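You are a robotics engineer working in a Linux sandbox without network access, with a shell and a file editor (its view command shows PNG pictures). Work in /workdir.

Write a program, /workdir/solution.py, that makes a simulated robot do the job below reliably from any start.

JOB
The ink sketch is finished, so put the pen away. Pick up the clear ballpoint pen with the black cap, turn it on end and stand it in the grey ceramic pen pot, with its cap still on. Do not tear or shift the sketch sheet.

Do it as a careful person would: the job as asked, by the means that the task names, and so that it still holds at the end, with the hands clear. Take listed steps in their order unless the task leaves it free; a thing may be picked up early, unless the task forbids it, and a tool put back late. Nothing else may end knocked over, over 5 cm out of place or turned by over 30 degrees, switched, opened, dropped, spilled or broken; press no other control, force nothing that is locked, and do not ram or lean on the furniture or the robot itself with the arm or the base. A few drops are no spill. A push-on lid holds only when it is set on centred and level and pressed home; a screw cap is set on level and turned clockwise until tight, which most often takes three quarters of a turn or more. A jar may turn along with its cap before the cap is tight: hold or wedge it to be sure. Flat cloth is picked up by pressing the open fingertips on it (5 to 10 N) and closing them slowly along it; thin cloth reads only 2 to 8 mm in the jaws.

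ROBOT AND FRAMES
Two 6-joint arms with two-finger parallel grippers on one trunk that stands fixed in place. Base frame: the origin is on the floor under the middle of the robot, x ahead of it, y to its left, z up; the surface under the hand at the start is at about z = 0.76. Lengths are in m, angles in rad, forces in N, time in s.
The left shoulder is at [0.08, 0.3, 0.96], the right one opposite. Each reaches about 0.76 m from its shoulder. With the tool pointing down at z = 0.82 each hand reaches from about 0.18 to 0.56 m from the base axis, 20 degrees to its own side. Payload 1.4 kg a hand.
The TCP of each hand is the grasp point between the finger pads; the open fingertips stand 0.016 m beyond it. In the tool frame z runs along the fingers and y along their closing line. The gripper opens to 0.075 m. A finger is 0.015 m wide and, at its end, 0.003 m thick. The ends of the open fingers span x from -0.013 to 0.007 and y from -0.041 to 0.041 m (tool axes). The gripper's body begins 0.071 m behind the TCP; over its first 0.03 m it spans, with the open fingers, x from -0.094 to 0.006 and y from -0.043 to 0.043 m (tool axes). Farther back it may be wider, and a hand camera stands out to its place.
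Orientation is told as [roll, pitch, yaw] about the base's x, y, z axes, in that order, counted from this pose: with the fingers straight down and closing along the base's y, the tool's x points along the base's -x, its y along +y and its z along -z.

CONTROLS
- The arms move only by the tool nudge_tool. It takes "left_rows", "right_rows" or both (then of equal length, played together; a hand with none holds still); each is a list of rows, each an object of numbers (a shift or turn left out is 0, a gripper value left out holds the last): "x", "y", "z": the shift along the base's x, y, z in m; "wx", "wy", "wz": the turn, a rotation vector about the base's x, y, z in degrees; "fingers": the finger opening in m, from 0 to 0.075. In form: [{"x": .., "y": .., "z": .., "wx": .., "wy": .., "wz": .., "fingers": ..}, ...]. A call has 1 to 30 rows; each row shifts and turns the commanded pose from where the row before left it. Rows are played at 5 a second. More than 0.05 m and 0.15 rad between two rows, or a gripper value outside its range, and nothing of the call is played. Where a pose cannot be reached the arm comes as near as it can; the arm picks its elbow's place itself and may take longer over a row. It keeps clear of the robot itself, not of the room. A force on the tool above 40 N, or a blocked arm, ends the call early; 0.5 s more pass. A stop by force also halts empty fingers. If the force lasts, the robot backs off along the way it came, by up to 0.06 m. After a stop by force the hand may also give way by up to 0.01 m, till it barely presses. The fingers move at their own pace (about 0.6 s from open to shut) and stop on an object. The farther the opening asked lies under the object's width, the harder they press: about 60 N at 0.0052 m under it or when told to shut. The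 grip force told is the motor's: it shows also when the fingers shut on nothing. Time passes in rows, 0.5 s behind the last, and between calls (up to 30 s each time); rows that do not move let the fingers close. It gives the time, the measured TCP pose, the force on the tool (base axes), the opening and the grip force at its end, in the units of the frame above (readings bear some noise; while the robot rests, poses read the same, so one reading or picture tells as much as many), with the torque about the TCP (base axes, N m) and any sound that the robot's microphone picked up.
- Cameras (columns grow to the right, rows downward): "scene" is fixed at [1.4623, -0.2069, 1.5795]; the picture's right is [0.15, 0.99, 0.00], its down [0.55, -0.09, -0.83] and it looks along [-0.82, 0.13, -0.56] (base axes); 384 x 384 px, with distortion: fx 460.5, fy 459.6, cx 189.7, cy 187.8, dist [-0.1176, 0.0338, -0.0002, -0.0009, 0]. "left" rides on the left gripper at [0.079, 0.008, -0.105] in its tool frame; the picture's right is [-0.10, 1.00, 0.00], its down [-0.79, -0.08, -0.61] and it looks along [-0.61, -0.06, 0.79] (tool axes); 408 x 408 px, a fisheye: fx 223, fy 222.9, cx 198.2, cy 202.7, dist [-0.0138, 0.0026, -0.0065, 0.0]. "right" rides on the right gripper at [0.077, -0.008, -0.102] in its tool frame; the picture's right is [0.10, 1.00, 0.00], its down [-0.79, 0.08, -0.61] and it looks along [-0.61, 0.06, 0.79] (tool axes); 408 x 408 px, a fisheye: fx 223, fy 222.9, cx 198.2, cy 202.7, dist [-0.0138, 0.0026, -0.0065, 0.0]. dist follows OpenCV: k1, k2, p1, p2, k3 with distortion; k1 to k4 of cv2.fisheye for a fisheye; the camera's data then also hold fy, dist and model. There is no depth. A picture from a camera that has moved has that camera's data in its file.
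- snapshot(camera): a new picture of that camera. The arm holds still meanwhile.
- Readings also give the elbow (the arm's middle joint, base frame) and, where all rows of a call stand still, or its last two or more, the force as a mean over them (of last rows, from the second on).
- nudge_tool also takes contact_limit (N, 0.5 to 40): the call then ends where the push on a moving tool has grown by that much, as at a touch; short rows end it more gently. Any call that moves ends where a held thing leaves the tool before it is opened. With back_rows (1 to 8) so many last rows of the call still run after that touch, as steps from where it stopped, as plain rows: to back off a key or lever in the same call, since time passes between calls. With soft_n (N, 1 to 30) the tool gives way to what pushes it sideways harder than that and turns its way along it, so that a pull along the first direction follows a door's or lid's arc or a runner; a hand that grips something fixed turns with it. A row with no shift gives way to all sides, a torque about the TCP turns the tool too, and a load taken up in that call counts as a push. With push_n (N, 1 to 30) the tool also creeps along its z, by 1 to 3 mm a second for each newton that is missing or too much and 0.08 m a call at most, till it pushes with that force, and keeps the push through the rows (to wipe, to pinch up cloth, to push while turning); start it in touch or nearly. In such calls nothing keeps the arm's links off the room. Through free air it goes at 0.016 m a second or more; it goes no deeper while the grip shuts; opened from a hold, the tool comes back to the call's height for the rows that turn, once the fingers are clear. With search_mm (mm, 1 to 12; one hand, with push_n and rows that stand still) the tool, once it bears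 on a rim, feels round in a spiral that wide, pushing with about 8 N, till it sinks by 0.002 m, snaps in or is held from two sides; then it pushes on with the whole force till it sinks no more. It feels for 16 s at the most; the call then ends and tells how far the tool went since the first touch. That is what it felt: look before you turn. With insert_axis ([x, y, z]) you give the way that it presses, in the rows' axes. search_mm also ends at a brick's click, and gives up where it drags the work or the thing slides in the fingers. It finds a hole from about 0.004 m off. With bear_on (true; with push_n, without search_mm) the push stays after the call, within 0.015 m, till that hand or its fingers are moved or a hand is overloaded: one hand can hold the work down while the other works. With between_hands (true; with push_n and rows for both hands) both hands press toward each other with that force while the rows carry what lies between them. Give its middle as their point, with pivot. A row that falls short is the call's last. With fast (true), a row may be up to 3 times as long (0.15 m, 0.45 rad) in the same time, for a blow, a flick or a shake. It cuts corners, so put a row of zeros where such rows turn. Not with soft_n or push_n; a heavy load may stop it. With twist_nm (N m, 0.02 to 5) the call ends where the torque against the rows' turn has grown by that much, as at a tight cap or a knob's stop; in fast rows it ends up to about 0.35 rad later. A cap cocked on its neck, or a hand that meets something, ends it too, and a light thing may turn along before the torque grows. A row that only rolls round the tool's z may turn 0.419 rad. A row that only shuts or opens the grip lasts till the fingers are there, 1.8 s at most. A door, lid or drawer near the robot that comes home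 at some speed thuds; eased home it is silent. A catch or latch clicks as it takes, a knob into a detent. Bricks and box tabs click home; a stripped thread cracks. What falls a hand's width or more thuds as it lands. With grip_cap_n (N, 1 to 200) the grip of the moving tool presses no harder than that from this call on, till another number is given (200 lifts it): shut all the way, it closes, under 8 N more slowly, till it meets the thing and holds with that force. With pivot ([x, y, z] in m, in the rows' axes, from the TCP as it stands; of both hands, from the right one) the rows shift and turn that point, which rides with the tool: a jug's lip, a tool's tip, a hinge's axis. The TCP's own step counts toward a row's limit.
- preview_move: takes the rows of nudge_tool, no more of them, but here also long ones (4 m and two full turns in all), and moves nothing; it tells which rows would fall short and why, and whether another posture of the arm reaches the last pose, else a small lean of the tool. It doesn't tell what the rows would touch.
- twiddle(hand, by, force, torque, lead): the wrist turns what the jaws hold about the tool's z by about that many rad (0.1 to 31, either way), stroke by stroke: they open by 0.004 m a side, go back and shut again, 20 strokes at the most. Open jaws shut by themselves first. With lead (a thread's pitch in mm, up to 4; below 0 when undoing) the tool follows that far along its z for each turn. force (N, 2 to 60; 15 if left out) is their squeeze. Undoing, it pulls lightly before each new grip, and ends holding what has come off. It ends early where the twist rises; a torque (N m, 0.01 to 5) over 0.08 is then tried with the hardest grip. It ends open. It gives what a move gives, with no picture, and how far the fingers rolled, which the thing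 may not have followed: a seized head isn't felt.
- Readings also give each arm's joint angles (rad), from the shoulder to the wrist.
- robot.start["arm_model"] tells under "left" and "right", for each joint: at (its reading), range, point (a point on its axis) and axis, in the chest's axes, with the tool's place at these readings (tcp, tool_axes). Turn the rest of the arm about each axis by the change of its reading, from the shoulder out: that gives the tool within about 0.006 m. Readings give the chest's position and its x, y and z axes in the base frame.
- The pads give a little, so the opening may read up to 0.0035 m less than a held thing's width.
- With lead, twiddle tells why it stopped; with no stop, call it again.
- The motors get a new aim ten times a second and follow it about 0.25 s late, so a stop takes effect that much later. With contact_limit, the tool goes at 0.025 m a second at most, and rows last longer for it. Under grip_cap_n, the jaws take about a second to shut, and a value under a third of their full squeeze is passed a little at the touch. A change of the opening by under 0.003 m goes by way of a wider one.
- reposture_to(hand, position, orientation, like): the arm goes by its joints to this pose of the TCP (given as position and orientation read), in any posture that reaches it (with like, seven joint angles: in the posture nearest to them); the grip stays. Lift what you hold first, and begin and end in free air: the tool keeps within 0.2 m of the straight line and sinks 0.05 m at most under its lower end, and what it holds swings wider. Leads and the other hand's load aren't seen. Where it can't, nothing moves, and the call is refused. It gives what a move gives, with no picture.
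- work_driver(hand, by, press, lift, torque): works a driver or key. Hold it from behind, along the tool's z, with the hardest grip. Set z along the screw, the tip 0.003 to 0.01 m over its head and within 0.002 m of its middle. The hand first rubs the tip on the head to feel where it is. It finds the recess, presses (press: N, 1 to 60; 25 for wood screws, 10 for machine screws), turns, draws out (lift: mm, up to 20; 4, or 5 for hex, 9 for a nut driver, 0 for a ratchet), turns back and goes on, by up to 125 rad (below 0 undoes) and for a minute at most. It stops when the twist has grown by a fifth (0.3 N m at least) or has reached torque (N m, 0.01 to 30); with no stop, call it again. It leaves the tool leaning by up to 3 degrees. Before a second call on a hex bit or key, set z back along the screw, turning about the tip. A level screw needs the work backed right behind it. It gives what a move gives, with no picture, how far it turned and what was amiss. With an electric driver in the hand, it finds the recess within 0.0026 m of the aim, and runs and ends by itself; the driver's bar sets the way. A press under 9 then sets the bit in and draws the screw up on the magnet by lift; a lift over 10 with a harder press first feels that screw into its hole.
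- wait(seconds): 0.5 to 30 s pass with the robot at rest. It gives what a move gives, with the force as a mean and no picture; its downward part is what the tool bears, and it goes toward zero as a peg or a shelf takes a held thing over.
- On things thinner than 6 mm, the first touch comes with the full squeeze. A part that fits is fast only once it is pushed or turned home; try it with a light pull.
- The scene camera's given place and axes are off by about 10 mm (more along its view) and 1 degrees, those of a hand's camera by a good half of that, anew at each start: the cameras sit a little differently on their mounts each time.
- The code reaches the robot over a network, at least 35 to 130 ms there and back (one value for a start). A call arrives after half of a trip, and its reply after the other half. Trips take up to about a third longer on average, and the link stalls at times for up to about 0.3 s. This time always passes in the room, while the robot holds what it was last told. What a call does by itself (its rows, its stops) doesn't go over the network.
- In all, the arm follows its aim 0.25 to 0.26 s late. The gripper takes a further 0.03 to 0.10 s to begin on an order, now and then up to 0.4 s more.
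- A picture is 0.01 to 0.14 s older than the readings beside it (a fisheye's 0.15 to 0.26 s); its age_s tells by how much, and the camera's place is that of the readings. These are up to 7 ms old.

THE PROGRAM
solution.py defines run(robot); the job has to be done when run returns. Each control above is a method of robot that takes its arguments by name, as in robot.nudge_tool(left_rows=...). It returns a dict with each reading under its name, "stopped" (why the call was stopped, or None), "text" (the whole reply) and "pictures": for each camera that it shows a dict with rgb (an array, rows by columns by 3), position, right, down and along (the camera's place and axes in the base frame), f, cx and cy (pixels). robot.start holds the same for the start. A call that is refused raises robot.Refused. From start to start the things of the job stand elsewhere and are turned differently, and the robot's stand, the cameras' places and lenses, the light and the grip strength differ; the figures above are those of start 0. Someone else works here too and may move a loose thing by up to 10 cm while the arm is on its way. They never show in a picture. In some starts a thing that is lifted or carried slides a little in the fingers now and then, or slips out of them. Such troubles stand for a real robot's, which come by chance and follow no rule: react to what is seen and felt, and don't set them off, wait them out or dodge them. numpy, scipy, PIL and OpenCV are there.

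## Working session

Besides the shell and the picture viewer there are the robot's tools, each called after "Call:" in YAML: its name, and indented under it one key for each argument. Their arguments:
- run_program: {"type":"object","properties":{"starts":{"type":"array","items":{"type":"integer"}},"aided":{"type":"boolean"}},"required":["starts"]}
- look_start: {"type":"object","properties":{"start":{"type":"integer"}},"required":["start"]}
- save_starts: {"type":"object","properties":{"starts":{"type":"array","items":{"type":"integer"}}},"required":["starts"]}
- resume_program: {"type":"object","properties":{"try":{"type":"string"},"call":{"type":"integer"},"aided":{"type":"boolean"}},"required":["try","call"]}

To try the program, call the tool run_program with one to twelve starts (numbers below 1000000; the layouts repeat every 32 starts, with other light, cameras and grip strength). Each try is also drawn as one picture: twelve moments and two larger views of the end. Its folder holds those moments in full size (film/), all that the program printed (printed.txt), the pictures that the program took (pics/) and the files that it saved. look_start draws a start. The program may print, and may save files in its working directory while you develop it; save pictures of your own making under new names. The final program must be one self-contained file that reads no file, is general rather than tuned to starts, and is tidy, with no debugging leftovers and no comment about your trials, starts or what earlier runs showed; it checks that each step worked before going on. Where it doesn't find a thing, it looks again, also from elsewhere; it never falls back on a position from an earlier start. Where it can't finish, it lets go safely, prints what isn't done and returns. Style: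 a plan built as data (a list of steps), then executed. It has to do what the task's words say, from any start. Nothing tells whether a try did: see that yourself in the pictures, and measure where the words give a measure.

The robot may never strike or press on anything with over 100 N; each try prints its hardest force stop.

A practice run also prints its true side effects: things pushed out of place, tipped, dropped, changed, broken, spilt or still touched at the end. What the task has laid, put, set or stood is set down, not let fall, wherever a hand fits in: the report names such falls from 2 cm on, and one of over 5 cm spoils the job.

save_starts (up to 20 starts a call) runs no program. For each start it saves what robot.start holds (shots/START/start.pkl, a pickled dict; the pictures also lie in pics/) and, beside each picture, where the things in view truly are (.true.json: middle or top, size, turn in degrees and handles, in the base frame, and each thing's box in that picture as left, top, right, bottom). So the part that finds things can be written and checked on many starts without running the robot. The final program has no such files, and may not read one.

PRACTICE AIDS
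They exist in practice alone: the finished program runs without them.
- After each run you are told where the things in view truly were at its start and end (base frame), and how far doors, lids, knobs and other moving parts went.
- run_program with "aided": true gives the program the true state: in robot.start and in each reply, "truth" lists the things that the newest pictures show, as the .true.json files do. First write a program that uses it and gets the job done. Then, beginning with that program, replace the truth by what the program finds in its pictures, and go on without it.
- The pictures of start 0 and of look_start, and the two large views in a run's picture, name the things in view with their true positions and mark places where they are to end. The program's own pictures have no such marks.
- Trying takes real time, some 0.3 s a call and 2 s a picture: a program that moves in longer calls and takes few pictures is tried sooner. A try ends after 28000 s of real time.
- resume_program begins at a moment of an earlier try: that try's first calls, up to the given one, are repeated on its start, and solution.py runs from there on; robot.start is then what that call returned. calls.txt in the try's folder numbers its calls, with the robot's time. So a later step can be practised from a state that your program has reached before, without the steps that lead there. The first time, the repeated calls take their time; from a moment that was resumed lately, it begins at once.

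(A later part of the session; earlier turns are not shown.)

```bash
cd /workdir; cat src/d_pot.py src/d_qcheck.py src/e_table.py src/f_arm.py
```

```text
# ---------------------------------------------------------------- finding the pot

def pot_frame(view, rim, axis):
    """Unit vectors in the plane of the opening: away from the camera, and across."""
    across = unit(np.cross(axis, rim - view.place))
    return np.cross(across, axis), across


def pot_outline(view, rim, axis, grow=0.0):
    """Points round the pot's silhouette, for one rim or a column of them."""
    away, across = pot_frame(view, rim, axis)
    lean = np.arcsin(np.minimum(POT_RADIUS / np.abs(((rim - view.place) * away).sum(-1)), 0.6))[..., None]
    arc, side = np.linspace(-1, 1, 15), np.linspace(0.1, 0.85, 8)
    edge = np.pi / 2 + lean
    angle = np.concatenate([arc * edge, edge + 0 * side, -edge + 0 * side,
                            np.pi + arc[2:-2] * (np.pi - edge)], -1)[..., None]
    depth = np.concatenate([0 * arc - grow, side * POT_HEIGHT, side * POT_HEIGHT,
                            0 * arc[2:-2] + POT_HEIGHT - 0.002 + grow])[:, None]
    radial = np.cos(angle) * away[..., None, :] + np.sin(angle) * across[..., None, :]
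    return rim[..., None, :] + (POT_RADIUS + grow) * radial - depth * axis


def pot_ring(view, rim, axis, radius):
    """Points round the opening, beginning on the far side."""
    away, across = pot_frame(view, rim, axis)
    angle = np.radians(np.arange(0, 360, 15))[:, None]
    return rim[..., None, :] + radius * (np.cos(angle) * away[..., None, :] + np.sin(angle) * across[..., None, :])


def pot_score(view, rim, axis, slack):
    """0 to 1: is there a grey cylinder of the pot's size under each rim, standing on the table?"""
    inside, outside = (pot_outline(view, rim, axis, side * slack) for side in (-1, 1))
    warmth = view.sample(view.warmth, inside)
    warmer = (view.sample(view.warmth, outside) - warmth) / 0.1
    differs = np.abs(view.sample(view.light, outside) - view.sample(view.light, inside)) / 0.4
    edge = np.clip(np.maximum(warmer, np.minimum(differs, 0.7)), 0, 1) * np.clip((0.22 - warmth) / 0.12, 0, 1)
    mouth = pot_ring(view, rim, axis, 0.016)[..., ::3, :]
    body = np.concatenate([mouth - depth * axis for depth in (0, 0.025, 0.05, 0.07)], -2)
    grey = seen_mean(np.clip((0.2 - view.sample(view.warmth, body)) / 0.1, 0, 1), 0.2)
    dark = seen_mean(np.clip((np.log(190) - view.sample(view.light, mouth)) / 0.3, 0, 1), 0.3)
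    footing = seen_mean(view.sample(view.surface, outside[..., -11:, :]), 0.3, 0.8)
    return seen_mean(edge, 0.3) * grey * dark * (0.4 + 0.6 * footing)


def fit_pot(view, rim):
    """Pull the pot's outline and the inner edge of its lip onto the edges in the picture."""
    def shape(values, grow=0.0):
        centre, axis = rim + values[:3], unit(np.append(values[3:], 1.0))
        return view.project(np.vstack([pot_outline(view, centre, axis, grow),
                                       pot_ring(view, centre, axis, POT_RADIUS - POT_WALL - grow)]))

    values = np.zeros(5)
    scale = view.focal[0] / np.linalg.norm(rim - view.place)
    for reach in (0.012, 0.007, 0.004, 0.003):
        pixels = shape(values)
        tangent = unit(np.gradient(pixels, axis=0))
        normal = unit(shape(values, 0.002) - pixels)
        ring = slice(len(pixels) - 24, None)
        across = tangent[ring] @ [[0, 1], [-1, 0]]
        normal[ring] = across * -np.sign((across * normal[ring]).sum(-1, keepdims=True))
        offsets = np.linspace(-1, 1, 25) * max(reach * scale, 2.0)
        probes = pixels[:, None] + offsets[:, None] * normal[:, None]
        inner, outer = probes - normal[:, None], probes + normal[:, None]
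        brighter = view.read(view.light, outer) - view.read(view.light, inner)
        strength = 3 * (view.read(view.warmth, outer) - view.read(view.warmth, inner)) + 0.4 * np.abs(brighter)
        strength[ring] = brighter[ring] * (reach < 0.005)
        strength = np.nan_to_num(strength * view.read(view.clear, inner) * view.read(view.clear, outer))
        best = strength.argmax(axis=1)
        weight = np.clip(strength.max(axis=1) / 0.3, 0, 1) * np.isfinite(view.read(view.light, pixels))
        edges = probes[np.arange(len(best)), best]

        def misfit(v):
            return np.concatenate([weight * ((shape(v) - edges) * normal).sum(-1), v / [0.1, 0.1, 0.015, 0.06, 0.06]])

        values = least_squares(misfit, values, loss="cauchy", x_scale=[0.01, 0.01, 0.01, 0.1, 0.1]).x
    return rim + values[:3], unit(np.append(values[3:], 1.0))


def find_pot(view, near=None):
    """The pot, anywhere on the table or within a few centimetres of a given rim, or None."""
    if near is None:
        step = 0.007
        rims = table_points(step).reshape(-1, 3) + POT_HEIGHT * UP
        rims = rims[view.sample(view.warmth, rims) < 0.2]
    else:
        step = 0.005
        rims = near + np.stack(grid(*[np.arange(-0.03, 0.031, step)] * 2, [-0.01, 0, 0.01]), -1)
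    scores = pot_score(view, rims, UP, step)
    found = []
    while len(found) < 3 and len(scores) and scores.max() > 0.35:
        start = rims[np.argmax(scores)]
        scores[np.linalg.norm(rims - start, axis=1) < 0.06] = 0
        rim, axis = fit_pot(view, start)
        slack = 0.001 + 2 * np.linalg.norm(rim - view.place) / view.focal[0]
        if abs(rim[2] - TABLE_Z - POT_HEIGHT) < 0.05:
            found.append(Pot(rim, axis, float(pot_score(view, rim, axis, slack))))
    pot = max(found, key=lambda p: p.score, default=None)
    return pot if pot and pot.score > 0.55 else None


# ---------------------------------------------------------------- the pen and the pot together

def ink_line(view, starts, ends, shares):
    """Points along lines, and how strongly a thin dark line shows at each."""
    points = starts[..., None, :] + shares[:, None] * (ends - starts)[..., None, :]
    sideways = unit(np.cross((ends - starts)[..., None, :], points - view.place))
    pixel = np.linalg.norm(points - view.place, axis=-1, keepdims=True) / view.focal[0]
    return points, valley(view, view.light, points, (0.002 + 1.3 * pixel) * sideways)


def pen_enters(view, pot, pinch, tip):
    """Does the held pen show inside the pot's opening, and not in front of its near wall?"""
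    across = unit(np.cross(tip - pinch, tip - view.place))
    at_pinch, at_tip = grid(np.arange(-0.002, 0.0021, 0.001), np.arange(-0.012, 0.0121, 0.0005))
    points, ink = ink_line(view, pinch + at_pinch[:, None] * across, tip + at_tip[:, None] * across,
                           np.arange(0.15, 1.0, 0.007))
    best = np.argmax(seen_mean(np.clip(ink, 0, 0.6), 0.3))
    rays, ink = points[best] - view.place, ink[best]
    drop = np.minimum(rays @ pot.axis, -1e-6)
    on_rim = view.place + rays * ((pot.rim - view.place) @ pot.axis / drop)[:, None] - pot.rim
    radius = np.linalg.norm(on_rim, axis=-1)
    opening = radius < POT_RADIUS - POT_WALL
    near_wall = (radius > POT_RADIUS + POT_WALL) & (on_rim @ (pot.rim - view.place) < 0)
    inside, before = (np.median(np.nan_to_num(ink[part])) if part.any() else 0.0 for part in (opening, near_wall))
    print(f"  enters: inside {inside:.2f} ({opening.sum()}) before {before:.2f} ({near_wall.sum()}) off {at_tip[best]:.4f}")  # DEBUG
    return inside > 0.12 and before < 0.4 * inside


def standing_score(view, pot):
    """0 to 1: does a pen with a black cap lean out of the pot, from its floor over its rim?"""
    toward, foot, askew = grid(np.radians(np.arange(0, 360, 3)), [0.027, 0.02, 0.01, 0.0], [-0.3, 0, 0.3])
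    tips = pot.rim - POT_DEPTH * pot.axis - foot[:, None] * level(toward + askew)
    along = unit(pot.rim + 0.027 * level(toward) - tips)
    points = tips[:, None] + (BARREL + np.array([0.005, 0.012, 0.019, 0.026, 0.033]))[:, None] * along[:, None]
    sideways = unit(np.cross(along[:, None], points - view.place))
    pixel = np.linalg.norm(points - view.place, axis=-1, keepdims=True) / view.focal[0]
    core = np.fmin(*(view.sample(view.light, points + side * 0.002 * sideways) for side in (-1, 1)))
    flank = np.fmin(*(view.sample(view.light, points + side * (0.009 + pixel) * sideways) for side in (-1, 1)))
    cap = seen_mean(np.clip((flank - core) / 0.6, 0, 1), 0.7)
    _, ink = ink_line(view, tips, tips + BARREL * along, np.linspace(0.6, 0.85, 8))
    scores = cap * (0.6 + 0.4 * seen_mean(np.clip(ink / 0.2, 0, 1), 0.5))
    view.best = tips[np.argmax(scores)], along[np.argmax(scores)], cap[np.argmax(scores)]  # DEBUG
    return scores.max()


# ---------------------------------------------------------------- free room on the table

class TableMap:
    """How far each place is from the table's edge and from things, as the nearest camera saw it."""

    STEP = 0.004

    def __init__(self, views, pen):
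        points = table_points(self.STEP)
        self.origin = points[0, 0]
        nearest = np.full(points.shape[:2], np.inf)
        wood, flat = np.zeros((2,) + nearest.shape, bool)
        for view in views:
            surface = view.sample(view.surface, points)
            distance = np.linalg.norm(points - view.place, axis=-1)
            better = np.isfinite(surface) & (distance < np.minimum(nearest, 0.6))
            nearest[better] = distance[better]
            flat[better] = surface[better] > 0.5
            wood[better] = view.sample(view.wood, points[better]) > 0.5
        paper = ndimage.binary_opening(ndimage.binary_closing(flat & ~wood), np.ones((7, 7)))
        free = flat & (wood | ndimage.binary_dilation(paper, iterations=2))
        if pen is not None:
            offset = points - pen.mouth
            along, across = offset @ level(pen.heading), offset @ level(pen.heading + np.pi / 2)
            free |= (np.abs(across) < 0.04) & (along > -CAP - 0.03) & (along < BARREL + 0.03)
        free = ~ndimage.binary_opening(~free, np.ones((2, 2)))
        regions, _ = ndimage.label(ndimage.binary_opening(free, np.ones((7, 7))))
        top = np.zeros(free.shape, np.uint8)
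        if regions.any():
            largest = regions == np.argmax(np.bincount(regions.ravel())[1:]) + 1
            cv2.fillConvexPoly(top, cv2.convexHull(np.argwhere(largest)[:, ::-1].astype(np.int32)), 1)
        things = ndimage.binary_erosion(top, iterations=4) & np.isfinite(nearest) & ~free
        bulky = ndimage.binary_opening(things, np.ones((4, 4)))
        self.clearance = self.distance_from(~free | (top == 0))
        self.headroom = self.distance_from(bulky)
        self.off_paper = self.distance_from(paper)

    def distance_from(self, taken):
        """A function that tells how far points lie from the taken cells."""
        layer = ndimage.distance_transform_edt(~taken) * self.STEP if taken.any() else np.ones(taken.shape)

        def distance(points):
            cells = np.moveaxis((points - self.origin)[..., :2] / self.STEP, -1, 0)
            return ndimage.map_coordinates(layer, cells, order=0, mode="nearest")

        return distance


# ---------------------------------------------------------------- the arms

def tool_axes(pose):
    """The tool's x, y and z axes as the columns of a matrix, for one pose or many."""
    yaw, pitch = np.broadcast_arrays(pose.yaw, pose.pitch)
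    sine, cosine = np.sin(pitch)[..., None], np.cos(pitch)[..., None]
    return np.stack([-cosine * level(yaw) - sine * UP, level(yaw + np.pi / 2),
                     sine * level(yaw) - cosine * UP], -1)


def shifted(pose, shift):
    return pose._replace(point=pose.point + shift)


def shoulder(side):
    return np.array([0.06, SHOULDER_Y[side], 0.96])


def hand_parts(pose):
    """The middles and radii of balls that outline the fingers, the gripper's body, the wrist and the camera."""
    balls = np.array([[x, side * y, z, radius] for side in (-1, 1) for x, y, z, radius in [
        (0, 0.02, -0.005, 0.008), (-0.04, 0.02, -0.035, 0.012), (0, 0.045, -0.075, 0.015),
        (-0.045, 0.045, -0.08, 0.015), (-0.085, 0.03, -0.083, 0.017)]]
        + [[-0.044, 0, -0.125, 0.05], [-0.044, 0, -0.166, 0.04], [0.078, 0, -0.104, 0.025]])
    places = np.einsum("...ij,kj->...ki", tool_axes(pose), balls[:, :3] - [0, 0, PINCH])
    return pose.point[..., None, :] + places, balls[:, 3]


def reach_margin(side, pose):
    """Roughly how far, in m, a pose lies inside what the arm can do without meeting the chest."""
    axes = tool_axes(pose)
    x, z = axes[..., 0], axes[..., 2]
    wrist = pose.point - (0.1663 + PINCH) * z - 0.044 * x - shoulder(side)
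    ahead, aside = level(azimuth(wrist)), level(azimuth(wrist) + np.pi / 2)
    slope = np.arctan2(z[..., 2], (z * ahead).sum(-1))
    swing = np.arcsin((z * aside).sum(-1))
    unrolled = np.sin(slope)[..., None] * ahead - np.cos(slope)[..., None] * UP
    roll = np.arctan2((np.cross(unrolled, x) * z).sum(-1), (unrolled * x).sum(-1))

    out = (wrist * ahead).sum(-1) - 0.02 - 0.074 * np.cos(slope)
    up = wrist[..., 2] - 0.074 * np.sin(slope)
    span, upper, fore = np.hypot(out, up), 0.264, 0.2522
    bend = np.arccos(np.clip((span ** 2 - upper ** 2 - fore ** 2) / (2 * upper * fore), -1, 1))
    upper_slope = np.arctan2(up, out) + np.arctan2(fore * np.sin(bend), upper + fore * np.cos(bend))
    nod = upper_slope - bend - 0.24 - slope
    spare_turn = np.minimum.reduce([1.536 - np.abs(nod), 1.5 - np.abs(swing), 2.06 - np.abs(roll),
                                    1.9 - np.abs(azimuth(wrist))])

    parts, radii = hand_parts(pose)
    from_chest = np.linalg.norm(parts - np.clip(parts, [-0.03, -0.41, 0.82], [0.165, 0.41, 0.90]), axis=-1)
    return np.minimum.reduce([upper + fore - span, span - 0.12, 0.12 * spare_turn, (from_chest - radii).min(-1)])


def pen_direction(grip, axes):
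    """From the pinch toward the tip of the held pen."""
    return axes @ [np.cos(grip.lean) * (1 if grip.tip_side else -1), 0, np.sin(grip.lean)]


def lowest_point(pose, grip):
    """The height of the lowest part of the hand and of the pen in it."""
    parts, radii = hand_parts(pose)
    hanging = 0.006
    if grip:
        dip = -pen_direction(grip, tool_axes(pose))[..., 2]
        hanging = hanging + np.maximum(grip.to_tip * dip, (grip.to_tip - BARREL - CAP) * dip)
    return np.minimum((parts[..., 2] - radii).min(-1), pose.point[..., 2] - hanging)


def route(side, start, goal, grip):
    """Poses that lead from start to goal, in reach and over what stands on the table: up, across and down."""
    ends = np.array([[*pose.point, pose.yaw, pose.pitch] for pose in (start, goal)])
    best = np.array([ends[0], ends[0], ends.mean(axis=0), ends[1], ends[1]])
    spread = np.array([[0, 0, 0, 0, 0], [0, 0, 0.05, 0, 0.15], [0.04, 0.04, 0.05, 0.3, 0.3],
                       [0, 0, 0.05, 0, 0.15], [0, 0, 0, 0, 0]])
    floor = np.array([lowest_point(start, grip), np.inf, np.inf, lowest_point(goal, grip)])
    floor = np.minimum(floor, TABLE_Z + POT_HEIGHT + 0.025)[:, None]
    shares = np.linspace(0, 1, 7)[:, None]
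    random = np.random.default_rng(0)
    for scale in (1, 1, 0.6, 0.4, 0.25, 0.15):
        ways = best + scale * spread * np.vstack([np.zeros((1, 5, 5)), random.normal(size=(200, 5, 5))])
        legs = np.diff(ways, axis=1)
        samples = ways[:, :-1, None] + shares * legs[:, :, None]
        poses = Pose(samples[..., :3], samples[..., 3], samples[..., 4])
        tight = np.maximum(0.025 - reach_margin(side, poses), 0)
        low = np.maximum(floor - lowest_point(poses, grip), 0)
        length = np.linalg.norm(legs * [1, 1, 1, 0.1, 0.1], axis=-1).sum(-1)
        best = ways[np.argmin(length + ((30 * tight) ** 2 + (20 * low) ** 2).sum((1, 2)))]
    return [Pose(way[:3], way[3], way[4]) for way in best[1:]]


class Hand:
    """One arm. Its joints are soft, so the pose it is aimed at is kept apart from the one it reads."""

    def __init__(self, robot, side):
        self.robot, self.side = robot, side
        self.mount = Mount()
        self.grip = None                # how it holds the pen, if it does
        self.trim = -0.005 * UP         # how far the aim has to lie from the goal of a descent
        self.note(robot.start)
        self.aim_tcp, self.aim_axes = self.tcp, self.axes

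    def note(self, reading):
        turn = Rotation.from_euler("xyz", reading[self.side + "_orientation"])
        self.tcp = np.array(reading[self.side + "_position"], float)
        self.axes = turn.as_matrix() * [-1, 1, -1]
        self.opening = reading[self.side + "_gripper_width"]

    def unwound(self, pose):
        """The same pose, with its yaw on the turn that the wrist can make."""
        ahead = azimuth(pose.point - shoulder(self.side))
        return pose._replace(yaw=ahead + wrap(pose.yaw - ahead))

    def pose_of(self, tcp, axes):
        yaw = azimuth(axes[:, 1]) - np.pi / 2
        return self.unwound(Pose(tcp + PINCH * axes[:, 2], yaw, np.arctan2(axes[:, 2] @ level(yaw), -axes[2, 2])))

    @property
    def pose(self):
        return self.pose_of(self.tcp, self.axes)

    @property
    def aim(self):
        return self.pose_of(self.aim_tcp, self.aim_axes)

    @property
    def lag(self):
        """How far the hand stands above its aim."""
        return self.tcp[2] - self.aim_tcp[2]

    def play(self, rows, **options):
        reading = self.robot.nudge_tool(**{self.side + "_rows": rows}, **options)
        self.note(reading)
        trouble = reading["stopped"] or ("out of reach" in reading["text"] and "out of reach")
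        if trouble or np.linalg.norm(self.tcp - self.aim_tcp) > 0.035:
            self.aim_tcp, self.aim_axes = self.tcp, self.axes
            raise Setback(f"the {self.side} hand did not finish its move ({trouble or 'held back'})")

    def move(self, *goals, pace=0.03):
        """Shift the aim through some poses along straight lines, by at most `pace` in a row."""
        poses = [self.aim]
        for goal in goals:
            start = poses[-1]
            goal = goal._replace(yaw=start.yaw + wrap(goal.yaw - start.yaw))
            turn = np.hypot(goal.yaw - start.yaw, goal.pitch - start.pitch)
            count = int(max(np.linalg.norm(goal.point - start.point) / pace, turn / 0.1)) + 1
            poses += [Pose(*(a + (b - a) * (k + 1) / count for a, b in zip(start, goal))) for k in range(count)]
        for first in range(1, len(poses), 29):
            rows = []
            for pose in poses[first:first + 29]:
                axes = tool_axes(pose)
                tcp = pose.point - PINCH * axes[:, 2]
                twist = Rotation.from_matrix(axes @ self.aim_axes.T).as_rotvec(degrees=True)
                rows.append(dict(zip(("x", "y", "z", "wx", "wy", "wz"), map(float, [*(tcp - self.aim_tcp), *twist]))))
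                self.aim_tcp, self.aim_axes = tcp, axes
            self.play(rows + [{"x": 0.0}])

    def travel(self, goal):
        self.move(*route(self.side, self.aim, self.unwound(goal), self.grip))
        self.trim = -0.005 * UP

    def lift(self, height, pace=0.02):
        self.move(shifted(self.aim, height * UP), pace=pace)

    def fingers(self, opening):
        self.play([{"fingers": opening}] * 3, grip_cap_n=25)

    def come_down(self, goal, run_up=0.03):
        """Reach a pose from above: the joints' friction then always leaves the hand off by the same."""
        above = shifted(goal, self.trim + run_up * UP)
        if self.aim.point[2] < above.point[2] - 0.01:
            self.lift(above.point[2] - self.aim.point[2])
        self.move(above)
        self.lift(-run_up, pace=0.005)
        if self.lag > 0.015:
            raise Setback(f"something is in the {self.side} hand's way")
        self.trim = self.aim.point - self.pose.point

    def sink(self, lowest, pace=0.002):
        """Creep down to a height, or until something bears the hand. Tells whether something does."""
        heights, lags = [self.pose.point[2]], [self.lag]
        while heights[-1] > lowest + 0.0004:
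            self.lift(-np.clip(0.7 * (heights[-1] - lowest), 0.0008, pace))
            heights.append(self.pose.point[2])
            lags.append(self.lag)
            still = [lag for lag, height in zip(lags, heights) if height < heights[-1] + 0.0008]
            pressed = lags[-1] - max(np.median(lags[:3]), 0.004)
            if pressed > (0.006 if lags[-1] - still[0] > 0.005 else 0.009):
                self.lift(0.004)
                return True
        return False

    def look(self):
        view = View(self.robot.snapshot(camera=self.side)["pictures"][self.side])
        self.mount.learn(view, self.tcp, self.axes, self.opening)
        view.place += self.axes @ self.mount.shift
        view.hide_gripper(self.tcp, self.axes, self.opening)
        return view
```

```bash
cd /workdir; cat src/g_plan.py src/h_job.py
```

```text
# ---------------------------------------------------------------- planning

HOVER = 0.07                        # above the pen, for the first close look
RIM_GAP = 0.02                      # between the pen's tip and the rim, on the way in
STAND_OFF = 0.07                    # short of the pot, for the close look
ROOMY = 0.03                        # a margin that needs no bettering

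STANDING_GRIPS = [Grip(0.1, True, np.radians(lean)) for lean in (20, 10)]
CARRYING_GRIPS = [Grip(to_tip, tip_side, np.radians(lean)) for to_tip in (0.1, 0.07, 0.04)
                  for tip_side in (False, True) for lean in (0, 10, -10, 20, -20, 30, -30)]


def grip_pose(grip, pen, height=0.0):
    """The pose that pinches a lying pen, or one above it. The fingers lean toward the tip."""
    point = pen.mouth + (BARREL - grip.to_tip) * level(pen.heading) + height * UP
    if grip.tip_side:
        return Pose(point, pen.heading + np.pi, -grip.lean)
    return Pose(point, pen.heading, grip.lean)


def entry_pose(grip, rim, yaw, tilt, height, short=0.0):
    """The pose that holds the pen on end, its tip at a height over the rim and so far short of the pot."""
    behind = short + (grip.to_tip - POT_DEPTH / 2) * np.sin(tilt)
    point = rim - np.multiply.outer(behind, np.ones(3)) * level(yaw) \
        + np.multiply.outer(height + grip.to_tip * np.cos(tilt), UP)
    return Pose(point, yaw, np.pi / 2 - grip.lean + tilt)


def hand_room(pose, beside):
    """How far the hand stays from things as tall as the pot, given how far places lie beside them."""
    parts, radii = hand_parts(pose)
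    over = parts[..., 2] - TABLE_Z - POT_HEIGHT
    return (np.hypot(np.maximum(beside(parts), 0), np.maximum(over, 0)) - radii).min(-1)


def beside_pot(pot):
    return lambda points: np.linalg.norm((points - pot.rim)[..., :2], axis=-1) - POT_RADIUS


def merit(margin):
    """Margins as scores to be added up: 0 when roomy, falling ever faster as they shrink."""
    return -np.maximum(1 - margin / ROOMY, 0) ** 2


def strict_merit(margin):
    return np.where(margin > 0.003, 3 * merit(margin), -np.inf)


def reach_merit(side, *poses):
    return strict_merit(np.minimum.reduce([reach_margin(side, pose) for pose in poses]))


def grip_merit(side, grip, pen, table, pot):
    """How well a hand can take, or lay down, a pen that lies there."""
    low = grip_pose(grip, pen)
    score = reach_merit(side, low, shifted(low, HOVER * UP)) + merit(hand_room(low, table.headroom))
    return score + strict_merit(hand_room(low, beside_pot(pot))) if pot else score


def best_entry(side, grip, pot, table):
    """The merit, yaw and tilt of the best way for a hand to bring the pen into the pot."""
    turn, tilt = np.radians(grid(np.arange(-90, 91, 5), [0, -8, 8, 15]))
    yaw = azimuth(pot.rim - shoulder(side)) + turn
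    rim = np.append(pot.rim[:2], TABLE_Z + POT_HEIGHT)
    short, over, inside = (entry_pose(grip, rim, yaw, tilt, *where)
                           for where in ((RIM_GAP, STAND_OFF), (RIM_GAP + 0.02,), (-POT_DEPTH,)))
    stretch = max(np.linalg.norm((rim - shoulder(side))[:2]) - 0.6, 0)
    scores = reach_merit(side, short, over, inside) + merit(hand_room(inside, table.headroom)) \
        - 0.2 * turn ** 2 - 5 * np.abs(tilt) - 30 * stretch
    best = np.argmax(scores)
    return scores[best], yaw[best], tilt[best]


def resting_places(table, pot):
    """Ways for the pen to lie on a free spot, best on bare wood, and the merit of each."""
    points = table_points(0.016).reshape(-1, 3) + (PEN_AXIS_Z - TABLE_Z) * UP
    points = points[table.clearance(points) > 0.02]
    index, heading = grid(np.arange(len(points)), np.radians(np.arange(-180, 180, 10)))
    line = points[index, None] + np.linspace(-CAP, BARREL, 9)[:, None] * level(heading)[:, None]
    clearance = table.clearance(line).min(-1)
    if pot:
        clearance = np.minimum(clearance, beside_pot(pot)(line).min(-1) - 0.05)
    free = clearance > 0.015
    scores = 6 * merit(clearance[free] / 2) + merit(table.off_paper(line[free]) / 1.5).mean(-1)
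    return Pen(points[index[free]], heading[free], 1.0), scores


def best_place(places, scores):
    best = np.argmax(scores)
    return scores[best], Pen(places.mouth[best], places.heading[best], 1.0)


def make_plan(pen, pot, table, held, regrasp):
    """The steps that take the pen to the pot, from the table or from the hand that holds it."""
    finishers = {(side, grip): best_entry(side, grip, pot, table)[0] - 1.5 * rank
                 for side in SHOULDER_Y for rank, grip in enumerate(STANDING_GRIPS)}
    finishers = {hold: score for hold, score in finishers.items() if score > -np.inf}
    if held:
        starters = {held: 0.0}
    else:
        starters = {(side, grip): grip_merit(side, grip, pen, table, pot) - grip.lean ** 2 - 5 * (0.1 - grip.to_tip)
                    for side in SHOULDER_Y for grip in CARRYING_GRIPS}

    def opening(side, grip):
        return [] if held else [Step("pick", side, {"grip": grip})]

    def ending(side):
        return [Step("stand", side, {}), Step("confirm", side, {}), Step("park", side, {})]

    options = [(starters[hold] + finishers[hold], opening(*hold) + ending(hold[0]))
               for hold in finishers if hold in starters and not regrasp]
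    places, place_scores = resting_places(table, pot)
    if len(place_scores):
        retake = {hold: score + grip_merit(*hold, places, table, pot) for hold, score in finishers.items()}
        for giver in sorted(starters, key=starters.get, reverse=True)[:12]:
            laying = starters[giver] + place_scores + grip_merit(*giver, places, table, pot)
            for (taker, grip), taking in retake.items():
                score, place = best_place(places, laying + taking)
                relay = [Step("lay", giver[0], {"place": place}), Step("pick", taker, {"grip": grip})]
                options.append((score - 2, opening(*giver) + relay + ending(taker)))
    score, plan = max(options, key=lambda option: option[0], default=(-np.inf, []))
    return plan if score > -np.inf else []


def make_retreat(pot, table, held):
    """The steps that leave the hands empty and clear when the job cannot be finished."""
    plan = [Step("park", side, {}) for side in SHOULDER_Y]
    if held:
        places, scores = resting_places(table, pot)
        if len(scores):
            _, place = best_place(places, scores + grip_merit(*held, places, table, pot))
            plan.insert(0, Step("lay", held[0], {"place": place}))
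    return plan


# ---------------------------------------------------------------- the job

VIEWPOINTS = [(side, Pose(np.array(point), *np.radians(turn))) for side, point, turn in [
    ("right", (0.38, -0.25, 1.05), (0, 32)),
    ("right", (0.34, -0.12, 1.03), (35, 12)),
    ("left", (0.38, 0.22, 1.03), (-20, 22)),
    ("left", (0.30, 0.32, 1.01), (0, 6)),
    ("left", (0.52, 0.14, 1.00), (-20, 30)),
    ("left", (0.36, 0.08, 0.99), (-50, 10)),
    ("left", (0.42, 0.36, 1.02), (30, 30)),
    ("right", (0.52, -0.14, 1.00), (20, 30)),
    ("right", (0.30, -0.32, 1.01), (0, 6)),
    ("right", (0.52, -0.32, 1.03), (-10, 35)),
]]
USUAL_VIEWPOINTS = 4
PICK_OPENING = 0.034
ROUNDS = 10


class Job:
    """What the robot knows of the scene, and the steps that a plan is made of."""

    def __init__(self, robot):
        self.robot = robot
        self.hands = {side: Hand(robot, side) for side in SHOULDER_Y}
        self.pen = self.pot = self.table = None
        self.doubted = []               # where a close look did not bear a sighting out
        self.regrasp = False            # the pen does not sit in the fingers as it should
        self.done = False

    @property
    def held(self):
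        """The side and the grip that hold the pen, or None."""
        return next(((side, hand.grip) for side, hand in self.hands.items() if hand.grip), None)

    def park(self, hand):
        rest = Pose(np.array([0.32, 1.1 * SHOULDER_Y[hand.side], 1.0]), 0.0, 0.2)
        if np.linalg.norm(hand.aim.point - rest.point) > 0.06:
            hand.travel(rest)

    def take_turn(self, side):
        """The hand of that side, with the other one out of its way."""
        for other in self.hands.values():
            if other.side != side:
                self.park(other)
        return self.hands[side]

    def survey(self):
        """Look the table over for the pen, the pot and free room; from more places while one is missing."""
        views, pens, pots = [], [], []

        def study(view):
            for found, sightings in ((None if self.held else find_pen(view), pens), (find_pot(view), pots)):
                if found:
                    doubts = sum(np.linalg.norm(found[0] - place) < 0.06 for place in self.doubted)
                    sightings.append((found.score - np.linalg.norm(found[0] - view.place) - 0.3 * doubts, found))

        for count, (side, pose) in enumerate(VIEWPOINTS):
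            if count >= USUAL_VIEWPOINTS and all(any(trust > 0.2 for trust, _ in s) for s in (pens, pots)):
                break
            hand = self.take_turn(side)
            hand.travel(pose)
            views.append(hand.look())
            study(views[-1])
        else:
            self.park(hand)
            study(View(self.robot.snapshot(camera="scene")["pictures"]["scene"]))
        self.pen, self.pot = (max(s, key=lambda sighting: sighting[0])[1] if s else None for s in (pens, pots))
        self.table = TableMap(views, self.pen)

    def holds_pen(self, hand):
        return 0.003 < hand.opening < 0.013

    def check_hold(self, hand):
        if not self.holds_pen(hand):
            raise Setback("the pen is not in the fingers")

    def see_pen(self, hand, grip, table_error=0.0):
        """Look at the pen from close by. Tells how far the pinch is off, along the pen and across it."""
        view = hand.look()
        view.place -= table_error * UP
        pen = find_pen(view, near=self.pen)
        if pen is None:
            self.doubted.append(self.pen.mouth)
            self.pen = None
            raise Setback("the pen is not where it was seen")
        self.pen = pen
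        goal = grip_pose(grip, pen)
        if hand_room(goal, beside_pot(self.pot)) < 0.08:
            self.pot = find_pot(view, near=self.pot.rim) or self.pot
        margin = min(reach_margin(hand.side, goal), hand_room(goal, beside_pot(self.pot)))
        if margin < 0 or abs(wrap(goal.yaw - hand.pose.yaw)) > 0.6:
            raise Setback("the pen does not lie as planned")
        offset = hand.pose.point - goal.point
        print(f"  pen seen {pen.mouth.round(3)} {np.degrees(pen.heading):.0f} s {pen.score:.2f} off {(1000 * offset).round()}")  # DEBUG
        return abs(offset @ level(pen.heading)), abs(offset @ level(pen.heading + np.pi / 2))

    def pick(self, hand, grip):
        """Take the lying pen by its barrel."""
        hand.travel(grip_pose(grip, self.pen, HOVER))
        hand.fingers(PICK_OPENING)
        self.see_pen(hand, grip)
        hand.move(grip_pose(grip, self.pen, HOVER))
        hand.come_down(grip_pose(grip, self.pen, 0.035))
        self.see_pen(hand, grip)
        for _ in range(4):
            hand.come_down(grip_pose(grip, self.pen, 0.02))
            along, across = self.see_pen(hand, grip)
            if along < 0.012 and across < 0.005:
                break
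        else:
            raise Setback("the fingers do not line up with the pen")

        if not hand.sink(PEN_AXIS_Z - 0.02):
            raise Setback("the fingers did not meet the table")
        table_error = hand.pose.point[2] - PEN_AXIS_Z
        print(f"  table error {table_error * 1000:.1f}")  # DEBUG
        self.see_pen(hand, grip, table_error)
        for _ in range(4):
            hand.come_down(grip_pose(grip, self.pen, table_error + 0.007))
            hand.sink(PEN_AXIS_Z + table_error + 0.0008)
            along, across = self.see_pen(hand, grip, table_error)
            if along < 0.006 and across < 0.005:
                break
        else:
            raise Setback("the fingers do not line up with the pen")

        hand.fingers(0.0)
        hand.grip = grip
        self.check_hold(hand)
        hand.lift(0.05, pace=0.01)
        self.check_hold(hand)
        hand.look()  # DEBUG

    def lay(self, hand, place):
        """Lay the held pen down on the table."""
        grip = hand.grip
        hand.travel(grip_pose(grip, place, 0.05))
        self.check_hold(hand)
        hand.look()  # DEBUG
        hand.come_down(grip_pose(grip, place, 0.022))
        if not hand.sink(PEN_AXIS_Z - 0.02):
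            raise Setback("the pen did not meet the table")
        print(f"  lay error {(hand.pose.point[2] - PEN_AXIS_Z) * 1000:.1f}")  # DEBUG
        hand.fingers(PICK_OPENING)
        hand.grip, self.pen, self.regrasp = None, None, False
        hand.lift(HOVER, pace=0.01)
        self.pen = find_pen(hand.look(), near=place)
        if self.pen is None:
            raise Setback("the pen does not lie where it was laid")

    def see_pot(self, hand, anywhere=False):
        view = hand.look()
        pot = find_pot(view, near=self.pot.rim) or (anywhere and find_pot(view))
        print(f"  pot seen {pot and (pot.rim.round(3), round(pot.score, 2))}")  # DEBUG
        if not pot:
            if anywhere:
                self.doubted.append(self.pot.rim)
                self.pot = None
            raise Setback("the pot is not where it was seen")
        self.pot = pot
        return view

    def face_pot(self, hand):
        """Bring the held pen, on end, before the pot. Gives the yaw and the tilt for going in."""
        for _ in range(4):
            score, yaw, tilt = best_entry(hand.side, hand.grip, self.pot, self.table)
            if score == -np.inf:
                raise Setback("the pot is out of this hand's reach")
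            rim = np.append(self.pot.rim[:2], TABLE_Z + POT_HEIGHT)
            before = entry_pose(hand.grip, rim, yaw, tilt, RIM_GAP + 0.015, STAND_OFF)
            hand.travel(before._replace(pitch=np.radians(55)))
            self.check_hold(hand)
            self.see_pot(hand, anywhere=True)
            if np.linalg.norm((self.pot.rim - rim)[:2]) < 0.02:
                return yaw, tilt
        raise Setback("the pot does not stay in one place")

    def stand(self, hand):
        """Turn the held pen on end, lower it into the pot until it stands, and let go."""
        grip = hand.grip
        yaw, tilt = self.face_pot(hand)

        def entry(height, short=0.005):
            return entry_pose(grip, self.pot.rim, yaw, tilt, height, short)

        hand.come_down(entry(0, STAND_OFF))
        self.see_pot(hand)
        for _ in range(3):
            hand.come_down(entry(RIM_GAP))
            blocked = hand.sink(entry(-0.025).point[2], pace=0.003)
            view = self.see_pot(hand)
            pinch = hand.pose.point
            tip = pinch + grip.to_tip * pen_direction(grip, hand.axes)
            centred = np.linalg.norm((pinch - entry(0).point)[:2]) < 0.012
            print(f"  entry blocked {blocked} off {((pinch - entry(0).point) * 1000).round()}")  # DEBUG
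            if pen_enters(view, self.pot, pinch, tip) and centred and not blocked:
                break
        else:
            self.regrasp = True
            raise Setback("the pen does not go into the pot")

        hand.lift(entry(0.025 - POT_DEPTH).point[2] - pinch[2], pace=0.005)
        if not hand.sink(entry(-POT_DEPTH - 0.025).point[2]):
            self.regrasp = True
            raise Setback("the pen did not meet the pot's floor")
        print(f"  floor {((hand.pose.point - entry(-POT_DEPTH).point) * 1000).round()}")  # DEBUG
        hand.look()  # DEBUG
        self.check_hold(hand)
        hand.lift(0.006)
        hand.fingers(0.05)
        hand.grip = self.pen = None
        hand.move(shifted(hand.aim, -0.1 * hand.aim_axes[:, 2]), pace=0.01)

    def confirm(self, hand):
        """See, from beside the pot, that the pen stands in it."""
        grip = STANDING_GRIPS[0]
        rim = np.append(self.pot.rim[:2], TABLE_Z + POT_HEIGHT)
        _, yaw, _ = best_entry(hand.side, grip, self.pot, self.table)
        for turn in (0, 0.5, -0.5):
            pose = entry_pose(grip, rim, yaw + turn, 0.0, -0.02, 0.11)
            if reach_margin(hand.side, pose) > 0.005:
                hand.travel(pose)
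                view = hand.look()
                pot = find_pot(view, near=rim) or find_pot(view)
                print(f"  standing {pot and (round(pot.score, 2), round(standing_score(view, pot), 2))}")  # DEBUG
                if pot and standing_score(view, pot) > 0.55:
                    self.done = True
                    return
        raise Setback("the pen is not seen in the pot")

    def recover(self):
        """After a setback: keep a pen that is still held, and bring the hands up."""
        for hand in self.hands.values():
            if hand.grip and not self.holds_pen(hand):
                hand.grip, self.pen, self.regrasp = None, None, False
            if not hand.grip and hand.opening < 0.025:
                hand.fingers(PICK_OPENING)
            at_pot = hand.aim.pitch > np.radians(50)
            rise = TABLE_Z + (POT_HEIGHT + 0.03 if at_pot else 0.06) - lowest_point(hand.aim, hand.grip)
            if rise > 0.005:
                hand.lift(rise)

    def next_plan(self):
        """Look round as far as needed, and plan the rest of the job."""
        if not (self.pot and (self.pen or self.held)):
            self.survey()
        if not self.pot:
            raise Setback("the pot was not found")
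        if not (self.pen or self.held):
            side = min(SHOULDER_Y, key=lambda s: np.linalg.norm(self.pot.rim - shoulder(s)))
            return [Step("confirm", side, {}), Step("park", side, {})]
        plan = make_plan(self.pen, self.pot, self.table, self.held, self.regrasp)
        if not plan:
            self.pen = self.pot = None
            raise Setback("no way to take the pen to the pot was found")
        return plan

    def attempt(self, planner):
        """Run the steps of one plan, up to the first setback."""
        try:
            self.recover()
            for step in planner():
                print(f"{step.action}: {step.side} hand")
                print("  ", step.details)  # DEBUG
                getattr(self, step.action)(self.take_turn(step.side), **step.details)
        except (Setback, self.robot.Refused) as setback:
            print("setback:", setback)


def run(robot):
    job = Job(robot)
    for _ in range(ROUNDS):
        job.attempt(job.next_plan)
        if job.done:
            print("done: the pen stands in the pot")
            return
    job.attempt(lambda: make_retreat(job.pot, job.table, job.held))
    print("not done: the pen does not stand in the pot")
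```

```bash
cd /workdir/dev; cat show.py t_map.py t_enter.py track.py; python show.py pot 011_start7 133 153 172 258 385; python track.py 011_start7 | head -100
```

```text
"""show.py run idx... : pictures with pot fit / pen fit"""
from vis import *
def views(run):
    mounts={}; out={}
    for i,c,p,o,T in shots('/workdir/runs/'+run):
        if i: out[i]=(mk(c,p,o,mounts),c,o,T)
    return out
if __name__=='__main__':
    ims=[]; mode=sys.argv[1]; V=None
    for a in sys.argv[2:]:
        if 'start' in a: V=views(a); run=a; continue
        v,c,o,T=V[int(a)]; pen=pot=None
        if mode=='pot': pot=find_pot(v,np.array(T['pen pot']['centre'])+.045*UP) if 'pen pot' in T else find_pot(v); t=pot_err(pot,T)
        elif mode=='pen': pen=find_pen(v); t=pen_err(pen,T)
        else: t=''
        ims.append(draw(v,pen,pot,k=2,txt=f'{run} {a} {t}'))
    ims=[cv2.resize(i,(544,544),interpolation=cv2.INTER_AREA) if len(ims)<=6 else cv2.resize(i,(420,420),interpolation=cv2.INTER_AREA) for i in ims]
    sheet(ims,3 if len(ims)<=6 else 4)
from vis import *
def mapim(table,views,pen=None,place=None,T=None):
    P=table_points(table.STEP); best=np.full(P.shape[:2],9.); im=np.zeros(P.shape,np.uint8)
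    for v in views:
        c=np.stack([v.sample(v.rgb[...,k].astype(np.float32),P) for k in range(3)],-1); d=np.linalg.norm(P-v.place,axis=-1)
        m=np.isfinite(c[...,0])&(d<np.minimum(best,.6)); best[m]=d[m]; im[m]=c[m]
    im2=im.copy(); im2[table.clearance==0]=im2[table.clearance==0]//2+np.uint8([100,0,0]); im2[table.headroom==0]=(0,0,255)
    for p,col in((pen,(0,255,0)),(place,(255,0,255))):
        if p is not None:
            q=((p.mouth+np.array([-CAP,BARREL])[:,None]*level(p.heading)-table.origin)[:,1::-1]/table.STEP).astype(int); cv2.line(im2,tuple(map(int,q[0])),tuple(map(int,q[1])),col)
    return cv2.resize(np.vstack([im[::-1,::-1],im2[::-1,::-1]]),None,fx=1.3,fy=1.3)
if __name__=='__main__':
  ims=[]
  for r in ('007_start0','007_start3','007_start5','007_start18'):
    S=shots('/workdir/runs/'+r); mounts={}; views=[]
    for i,c,p,o,T in S:
        if i==0 or c=='scene': continue
        if len(views)<4: views.append(mk(c,p,o,mounts))
    T=S[0][4]
    a,b=np.array(T['ballpoint pen']['centre']),np.array(T['pen cap']['centre']); h=azimuth(a-b)
    pen=Pen(b+0.019*level(h),h,1); pot=Pot(np.array(T['pen pot']['centre'])+0.045*UP,UP,1)
    table=TableMap(views,pen); plan=make_plan(pen,pot,table,None)
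    ims.append(mapim(table,views,pen,plan[1].details.get('place')))
  sheet(ims,4)
from show import *
for run in sys.argv[1:]:
    V=views(run); print(run)
    for i,(v,c,o,T) in V.items():
        if c=='scene' or not all(k in T for k in('pen pot','ballpoint pen','pen cap')): continue
        t,A,w=rd(o,c)
        if not(0.003<w<0.02) or A[2,2]<-0.85: continue
        p,q=np.array(T['ballpoint pen']['centre']),np.array(T['pen cap']['centre']); u=unit(p-q); tip=p+.073*u; rim=np.array(T['pen pot']['centre'])+.045*UP
        if tip[2]<0.79: continue
        lean=np.radians(10 if (run,c)==('009_start7','left') else 20)
        tm=t+PINCH*A[:,2]+0.1*(np.cos(lean)*A[:,0]+np.sin(lean)*A[:,2])
        yaw=azimuth(A[:,1])-np.pi/2; B=np.array([level(yaw),level(yaw+np.pi/2),UP])
        pot=find_pot(v,rim+(tm-tip))
        if pot is None: continue
        print(' ',i,'tip',(B@(tip-rim)*1e3).round(),'err',(B@((pot.rim-tm)-(rim-tip))*1e3).round(),end=''); pen_enters(v,pot,t+PINCH*A[:,2],tm)
"""truth of pen/pot at each picture, pen in tool frame"""
import sys,pickle,numpy as np
sys.path.insert(0,'/workdir/dev')
from vis import *
for run in sys.argv[1:]:
    L=pickle.load(open(f'/workdir/runs/{run}/log.pkl','rb')); notes={}
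    for l in open(f'/workdir/runs/{run}/notes.txt'):
        if l.startswith('[') and 'seen' not in l and '{' not in l: i,t=l[1:].split(']',1); notes.setdefault(int(i),[]).append(t.strip())
    print('==',run); lp=lq=None; lh=None; out=[]
    for i,(n,k,o) in enumerate(L):
        T={t['name']:t for t in o.get('truth',[])}
        if 'left_position' in o: last=o
        if 'pen pot' in T:
            q=np.array(T['pen pot']['centre'])
            if lq is None or np.linalg.norm(q-lq)>0.0015: out.append(f'\n[{i}] POT {q}'); lq=q
        if n in('snapshot','start') and 'ballpoint pen' in T:
            p=np.array(T['ballpoint pen']['centre']); c=np.array(T['pen cap']['centre']) if 'pen cap' in T else None
            h=k.get('camera')
            if h in('left','right') and 0.003<last[h+'_gripper_width']<0.02 and c is not None:
                t,A,w=rd(last,h); u=unit(p-c); tip=p+0.073*u
                out.append(f'\n[{i}] held {h[0]} tip(tool) {((tip-t)@A*1e3).round()} ang {np.degrees(np.arctan2(u@A[:,2],abs(u@A[:,0]))):.0f} tip {tip.round(3)} w {w}')
            elif lp is None or np.linalg.norm(p-lp)>0.002: out.append(f'\n[{i}] PEN {p} {c}'); lp=p
        for t in notes.get(i,[]): out.append(f' | {t}')
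    print(''.join(out).strip())
== 011_start7
[0] POT [ 0.475 -0.31   0.805]
[0] PEN [0.512 0.141 0.765] [0.484 0.207 0.766] | pick: left hand | table error 2.5
[45] held l tip(tool) [-89.  -5.  33.] ang 11 tip [0.533 0.076 0.796] w 0.0064 | lay: left hand
[47] held l tip(tool) [-89.  -0.  35.] ang 13 tip [ 0.535 -0.003  0.812] w 0.0064 | lay error 3.2
[68] PEN [0.478 0.029 0.767] [0.419 0.07  0.766] | pick: right hand
[73] PEN [0.477 0.028 0.765] [0.422 0.073 0.765] | table error -0.8
[103] PEN [0.479 0.03  0.765] [0.419 0.069 0.765]
[106] held r tip(tool) [ 78. -12.  44.] ang 21 tip [ 0.529 -0.026  0.796] w 0.0064 | stand: right hand
[109] held r tip(tool) [77. -4. 45.] ang 27 tip [ 0.37  -0.315  0.903] w 0.0065
[112] held r tip(tool) [71. -3. 45.] ang 28 tip [ 0.408 -0.306  0.841] w 0.0064
[133] held r tip(tool) [69. -2. 44.] ang 28 tip [ 0.481 -0.309  0.82 ] w 0.0064 | entry blocked False off [  3.   1. -27.] | enters: inside 0.00 (28) before -0.02 (17) off 0.0000
[153] held r tip(tool) [70. -3. 45.] ang 28 tip [ 0.479 -0.311  0.821] w 0.0064 | entry blocked False off [  1.   1. -26.] | enters: inside 0.02 (31) before -0.00 (13) off 0.0005
[172] held r tip(tool) [70. -2. 43.] ang 27 tip [ 0.476 -0.311  0.822] w 0.0064 | entry blocked False off [  1.  -1. -25.] | enters: inside 0.02 (32) before -0.02 (10) off 0.0000 | setback: the pen does not go into the pot | lay: right hand
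[175] held r tip(tool) [107.  -2.  58.] ang 23 tip [0.345 0.195 0.817] w 0.0064 | lay error 0.4
[198] PEN [0.386 0.138 0.765] [0.424 0.077 0.765] | pick: right hand | table error -0.0
[234] held r tip(tool) [109.  -3.  54.] ang 21 tip [0.339 0.193 0.795] w 0.0065 | stand: right hand
[236] held r tip(tool) [77. -2. 41.] ang 27 tip [ 0.384 -0.308  0.905] w 0.0066
[239] held r tip(tool) [72. -4. 39.] ang 26 tip [ 0.399 -0.309  0.843] w 0.0066
[258] held r tip(tool) [71. -2. 40.] ang 27 tip [ 0.475 -0.309  0.819] w 0.0066 | entry blocked False off [  2.   1. -28.] | enters: inside 0.02 (27) before -0.00 (19) off 0.0000
[279] held r tip(tool) [72. -2. 38.] ang 26 tip [ 0.473 -0.311  0.822] w 0.0066 | entry blocked False off [  2.  -0. -25.] | enters: inside 0.01 (32) before 0.01 (10) off 0.0010
[298] held r tip(tool) [72. -2. 38.] ang 26 tip [ 0.471 -0.311  0.822] w 0.0066 | entry blocked False off [  0.  -1. -24.] | enters: inside 0.03 (31) before 0.00 (12) off 0.0005 | setback: the pen does not go into the pot | lay: right hand
[301] held r tip(tool) [107.  -1.  52.] ang 21 tip [0.346 0.194 0.821] w 0.0065 | lay error -1.5
[323] PEN [0.386 0.135 0.765] [0.423 0.074 0.765] | pick: right hand | table error -0.3
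[360] held r tip(tool) [108.  -2.  53.] ang 21 tip [0.34  0.191 0.796] w 0.0067 | stand: right hand
[362] held r tip(tool) [76. -1. 42.] ang 27 tip [ 0.387 -0.306  0.904] w 0.0067
[365] held r tip(tool) [72. -3. 40.] ang 26 tip [ 0.402 -0.308  0.843] w 0.0067
[385] held r tip(tool) [70. -2. 39.] ang 27 tip [ 0.474 -0.31   0.819] w 0.0067 | entry blocked False off [ -0.   0. -30.] | enters: inside 0.39 (20) before -0.02 (28) off -0.0005 | floor [ 4.  0. -1.]
[407] held r tip(tool) [69. -2. 40.] ang 27 tip [ 0.483 -0.31   0.764] w 0.0067 | confirm: right hand
[412] PEN [ 0.464 -0.311  0.826] [ 0.427 -0.304  0.887] | standing (0.89, np.float64(0.73)) | park: right hand | done: the pen stands in the pot
```

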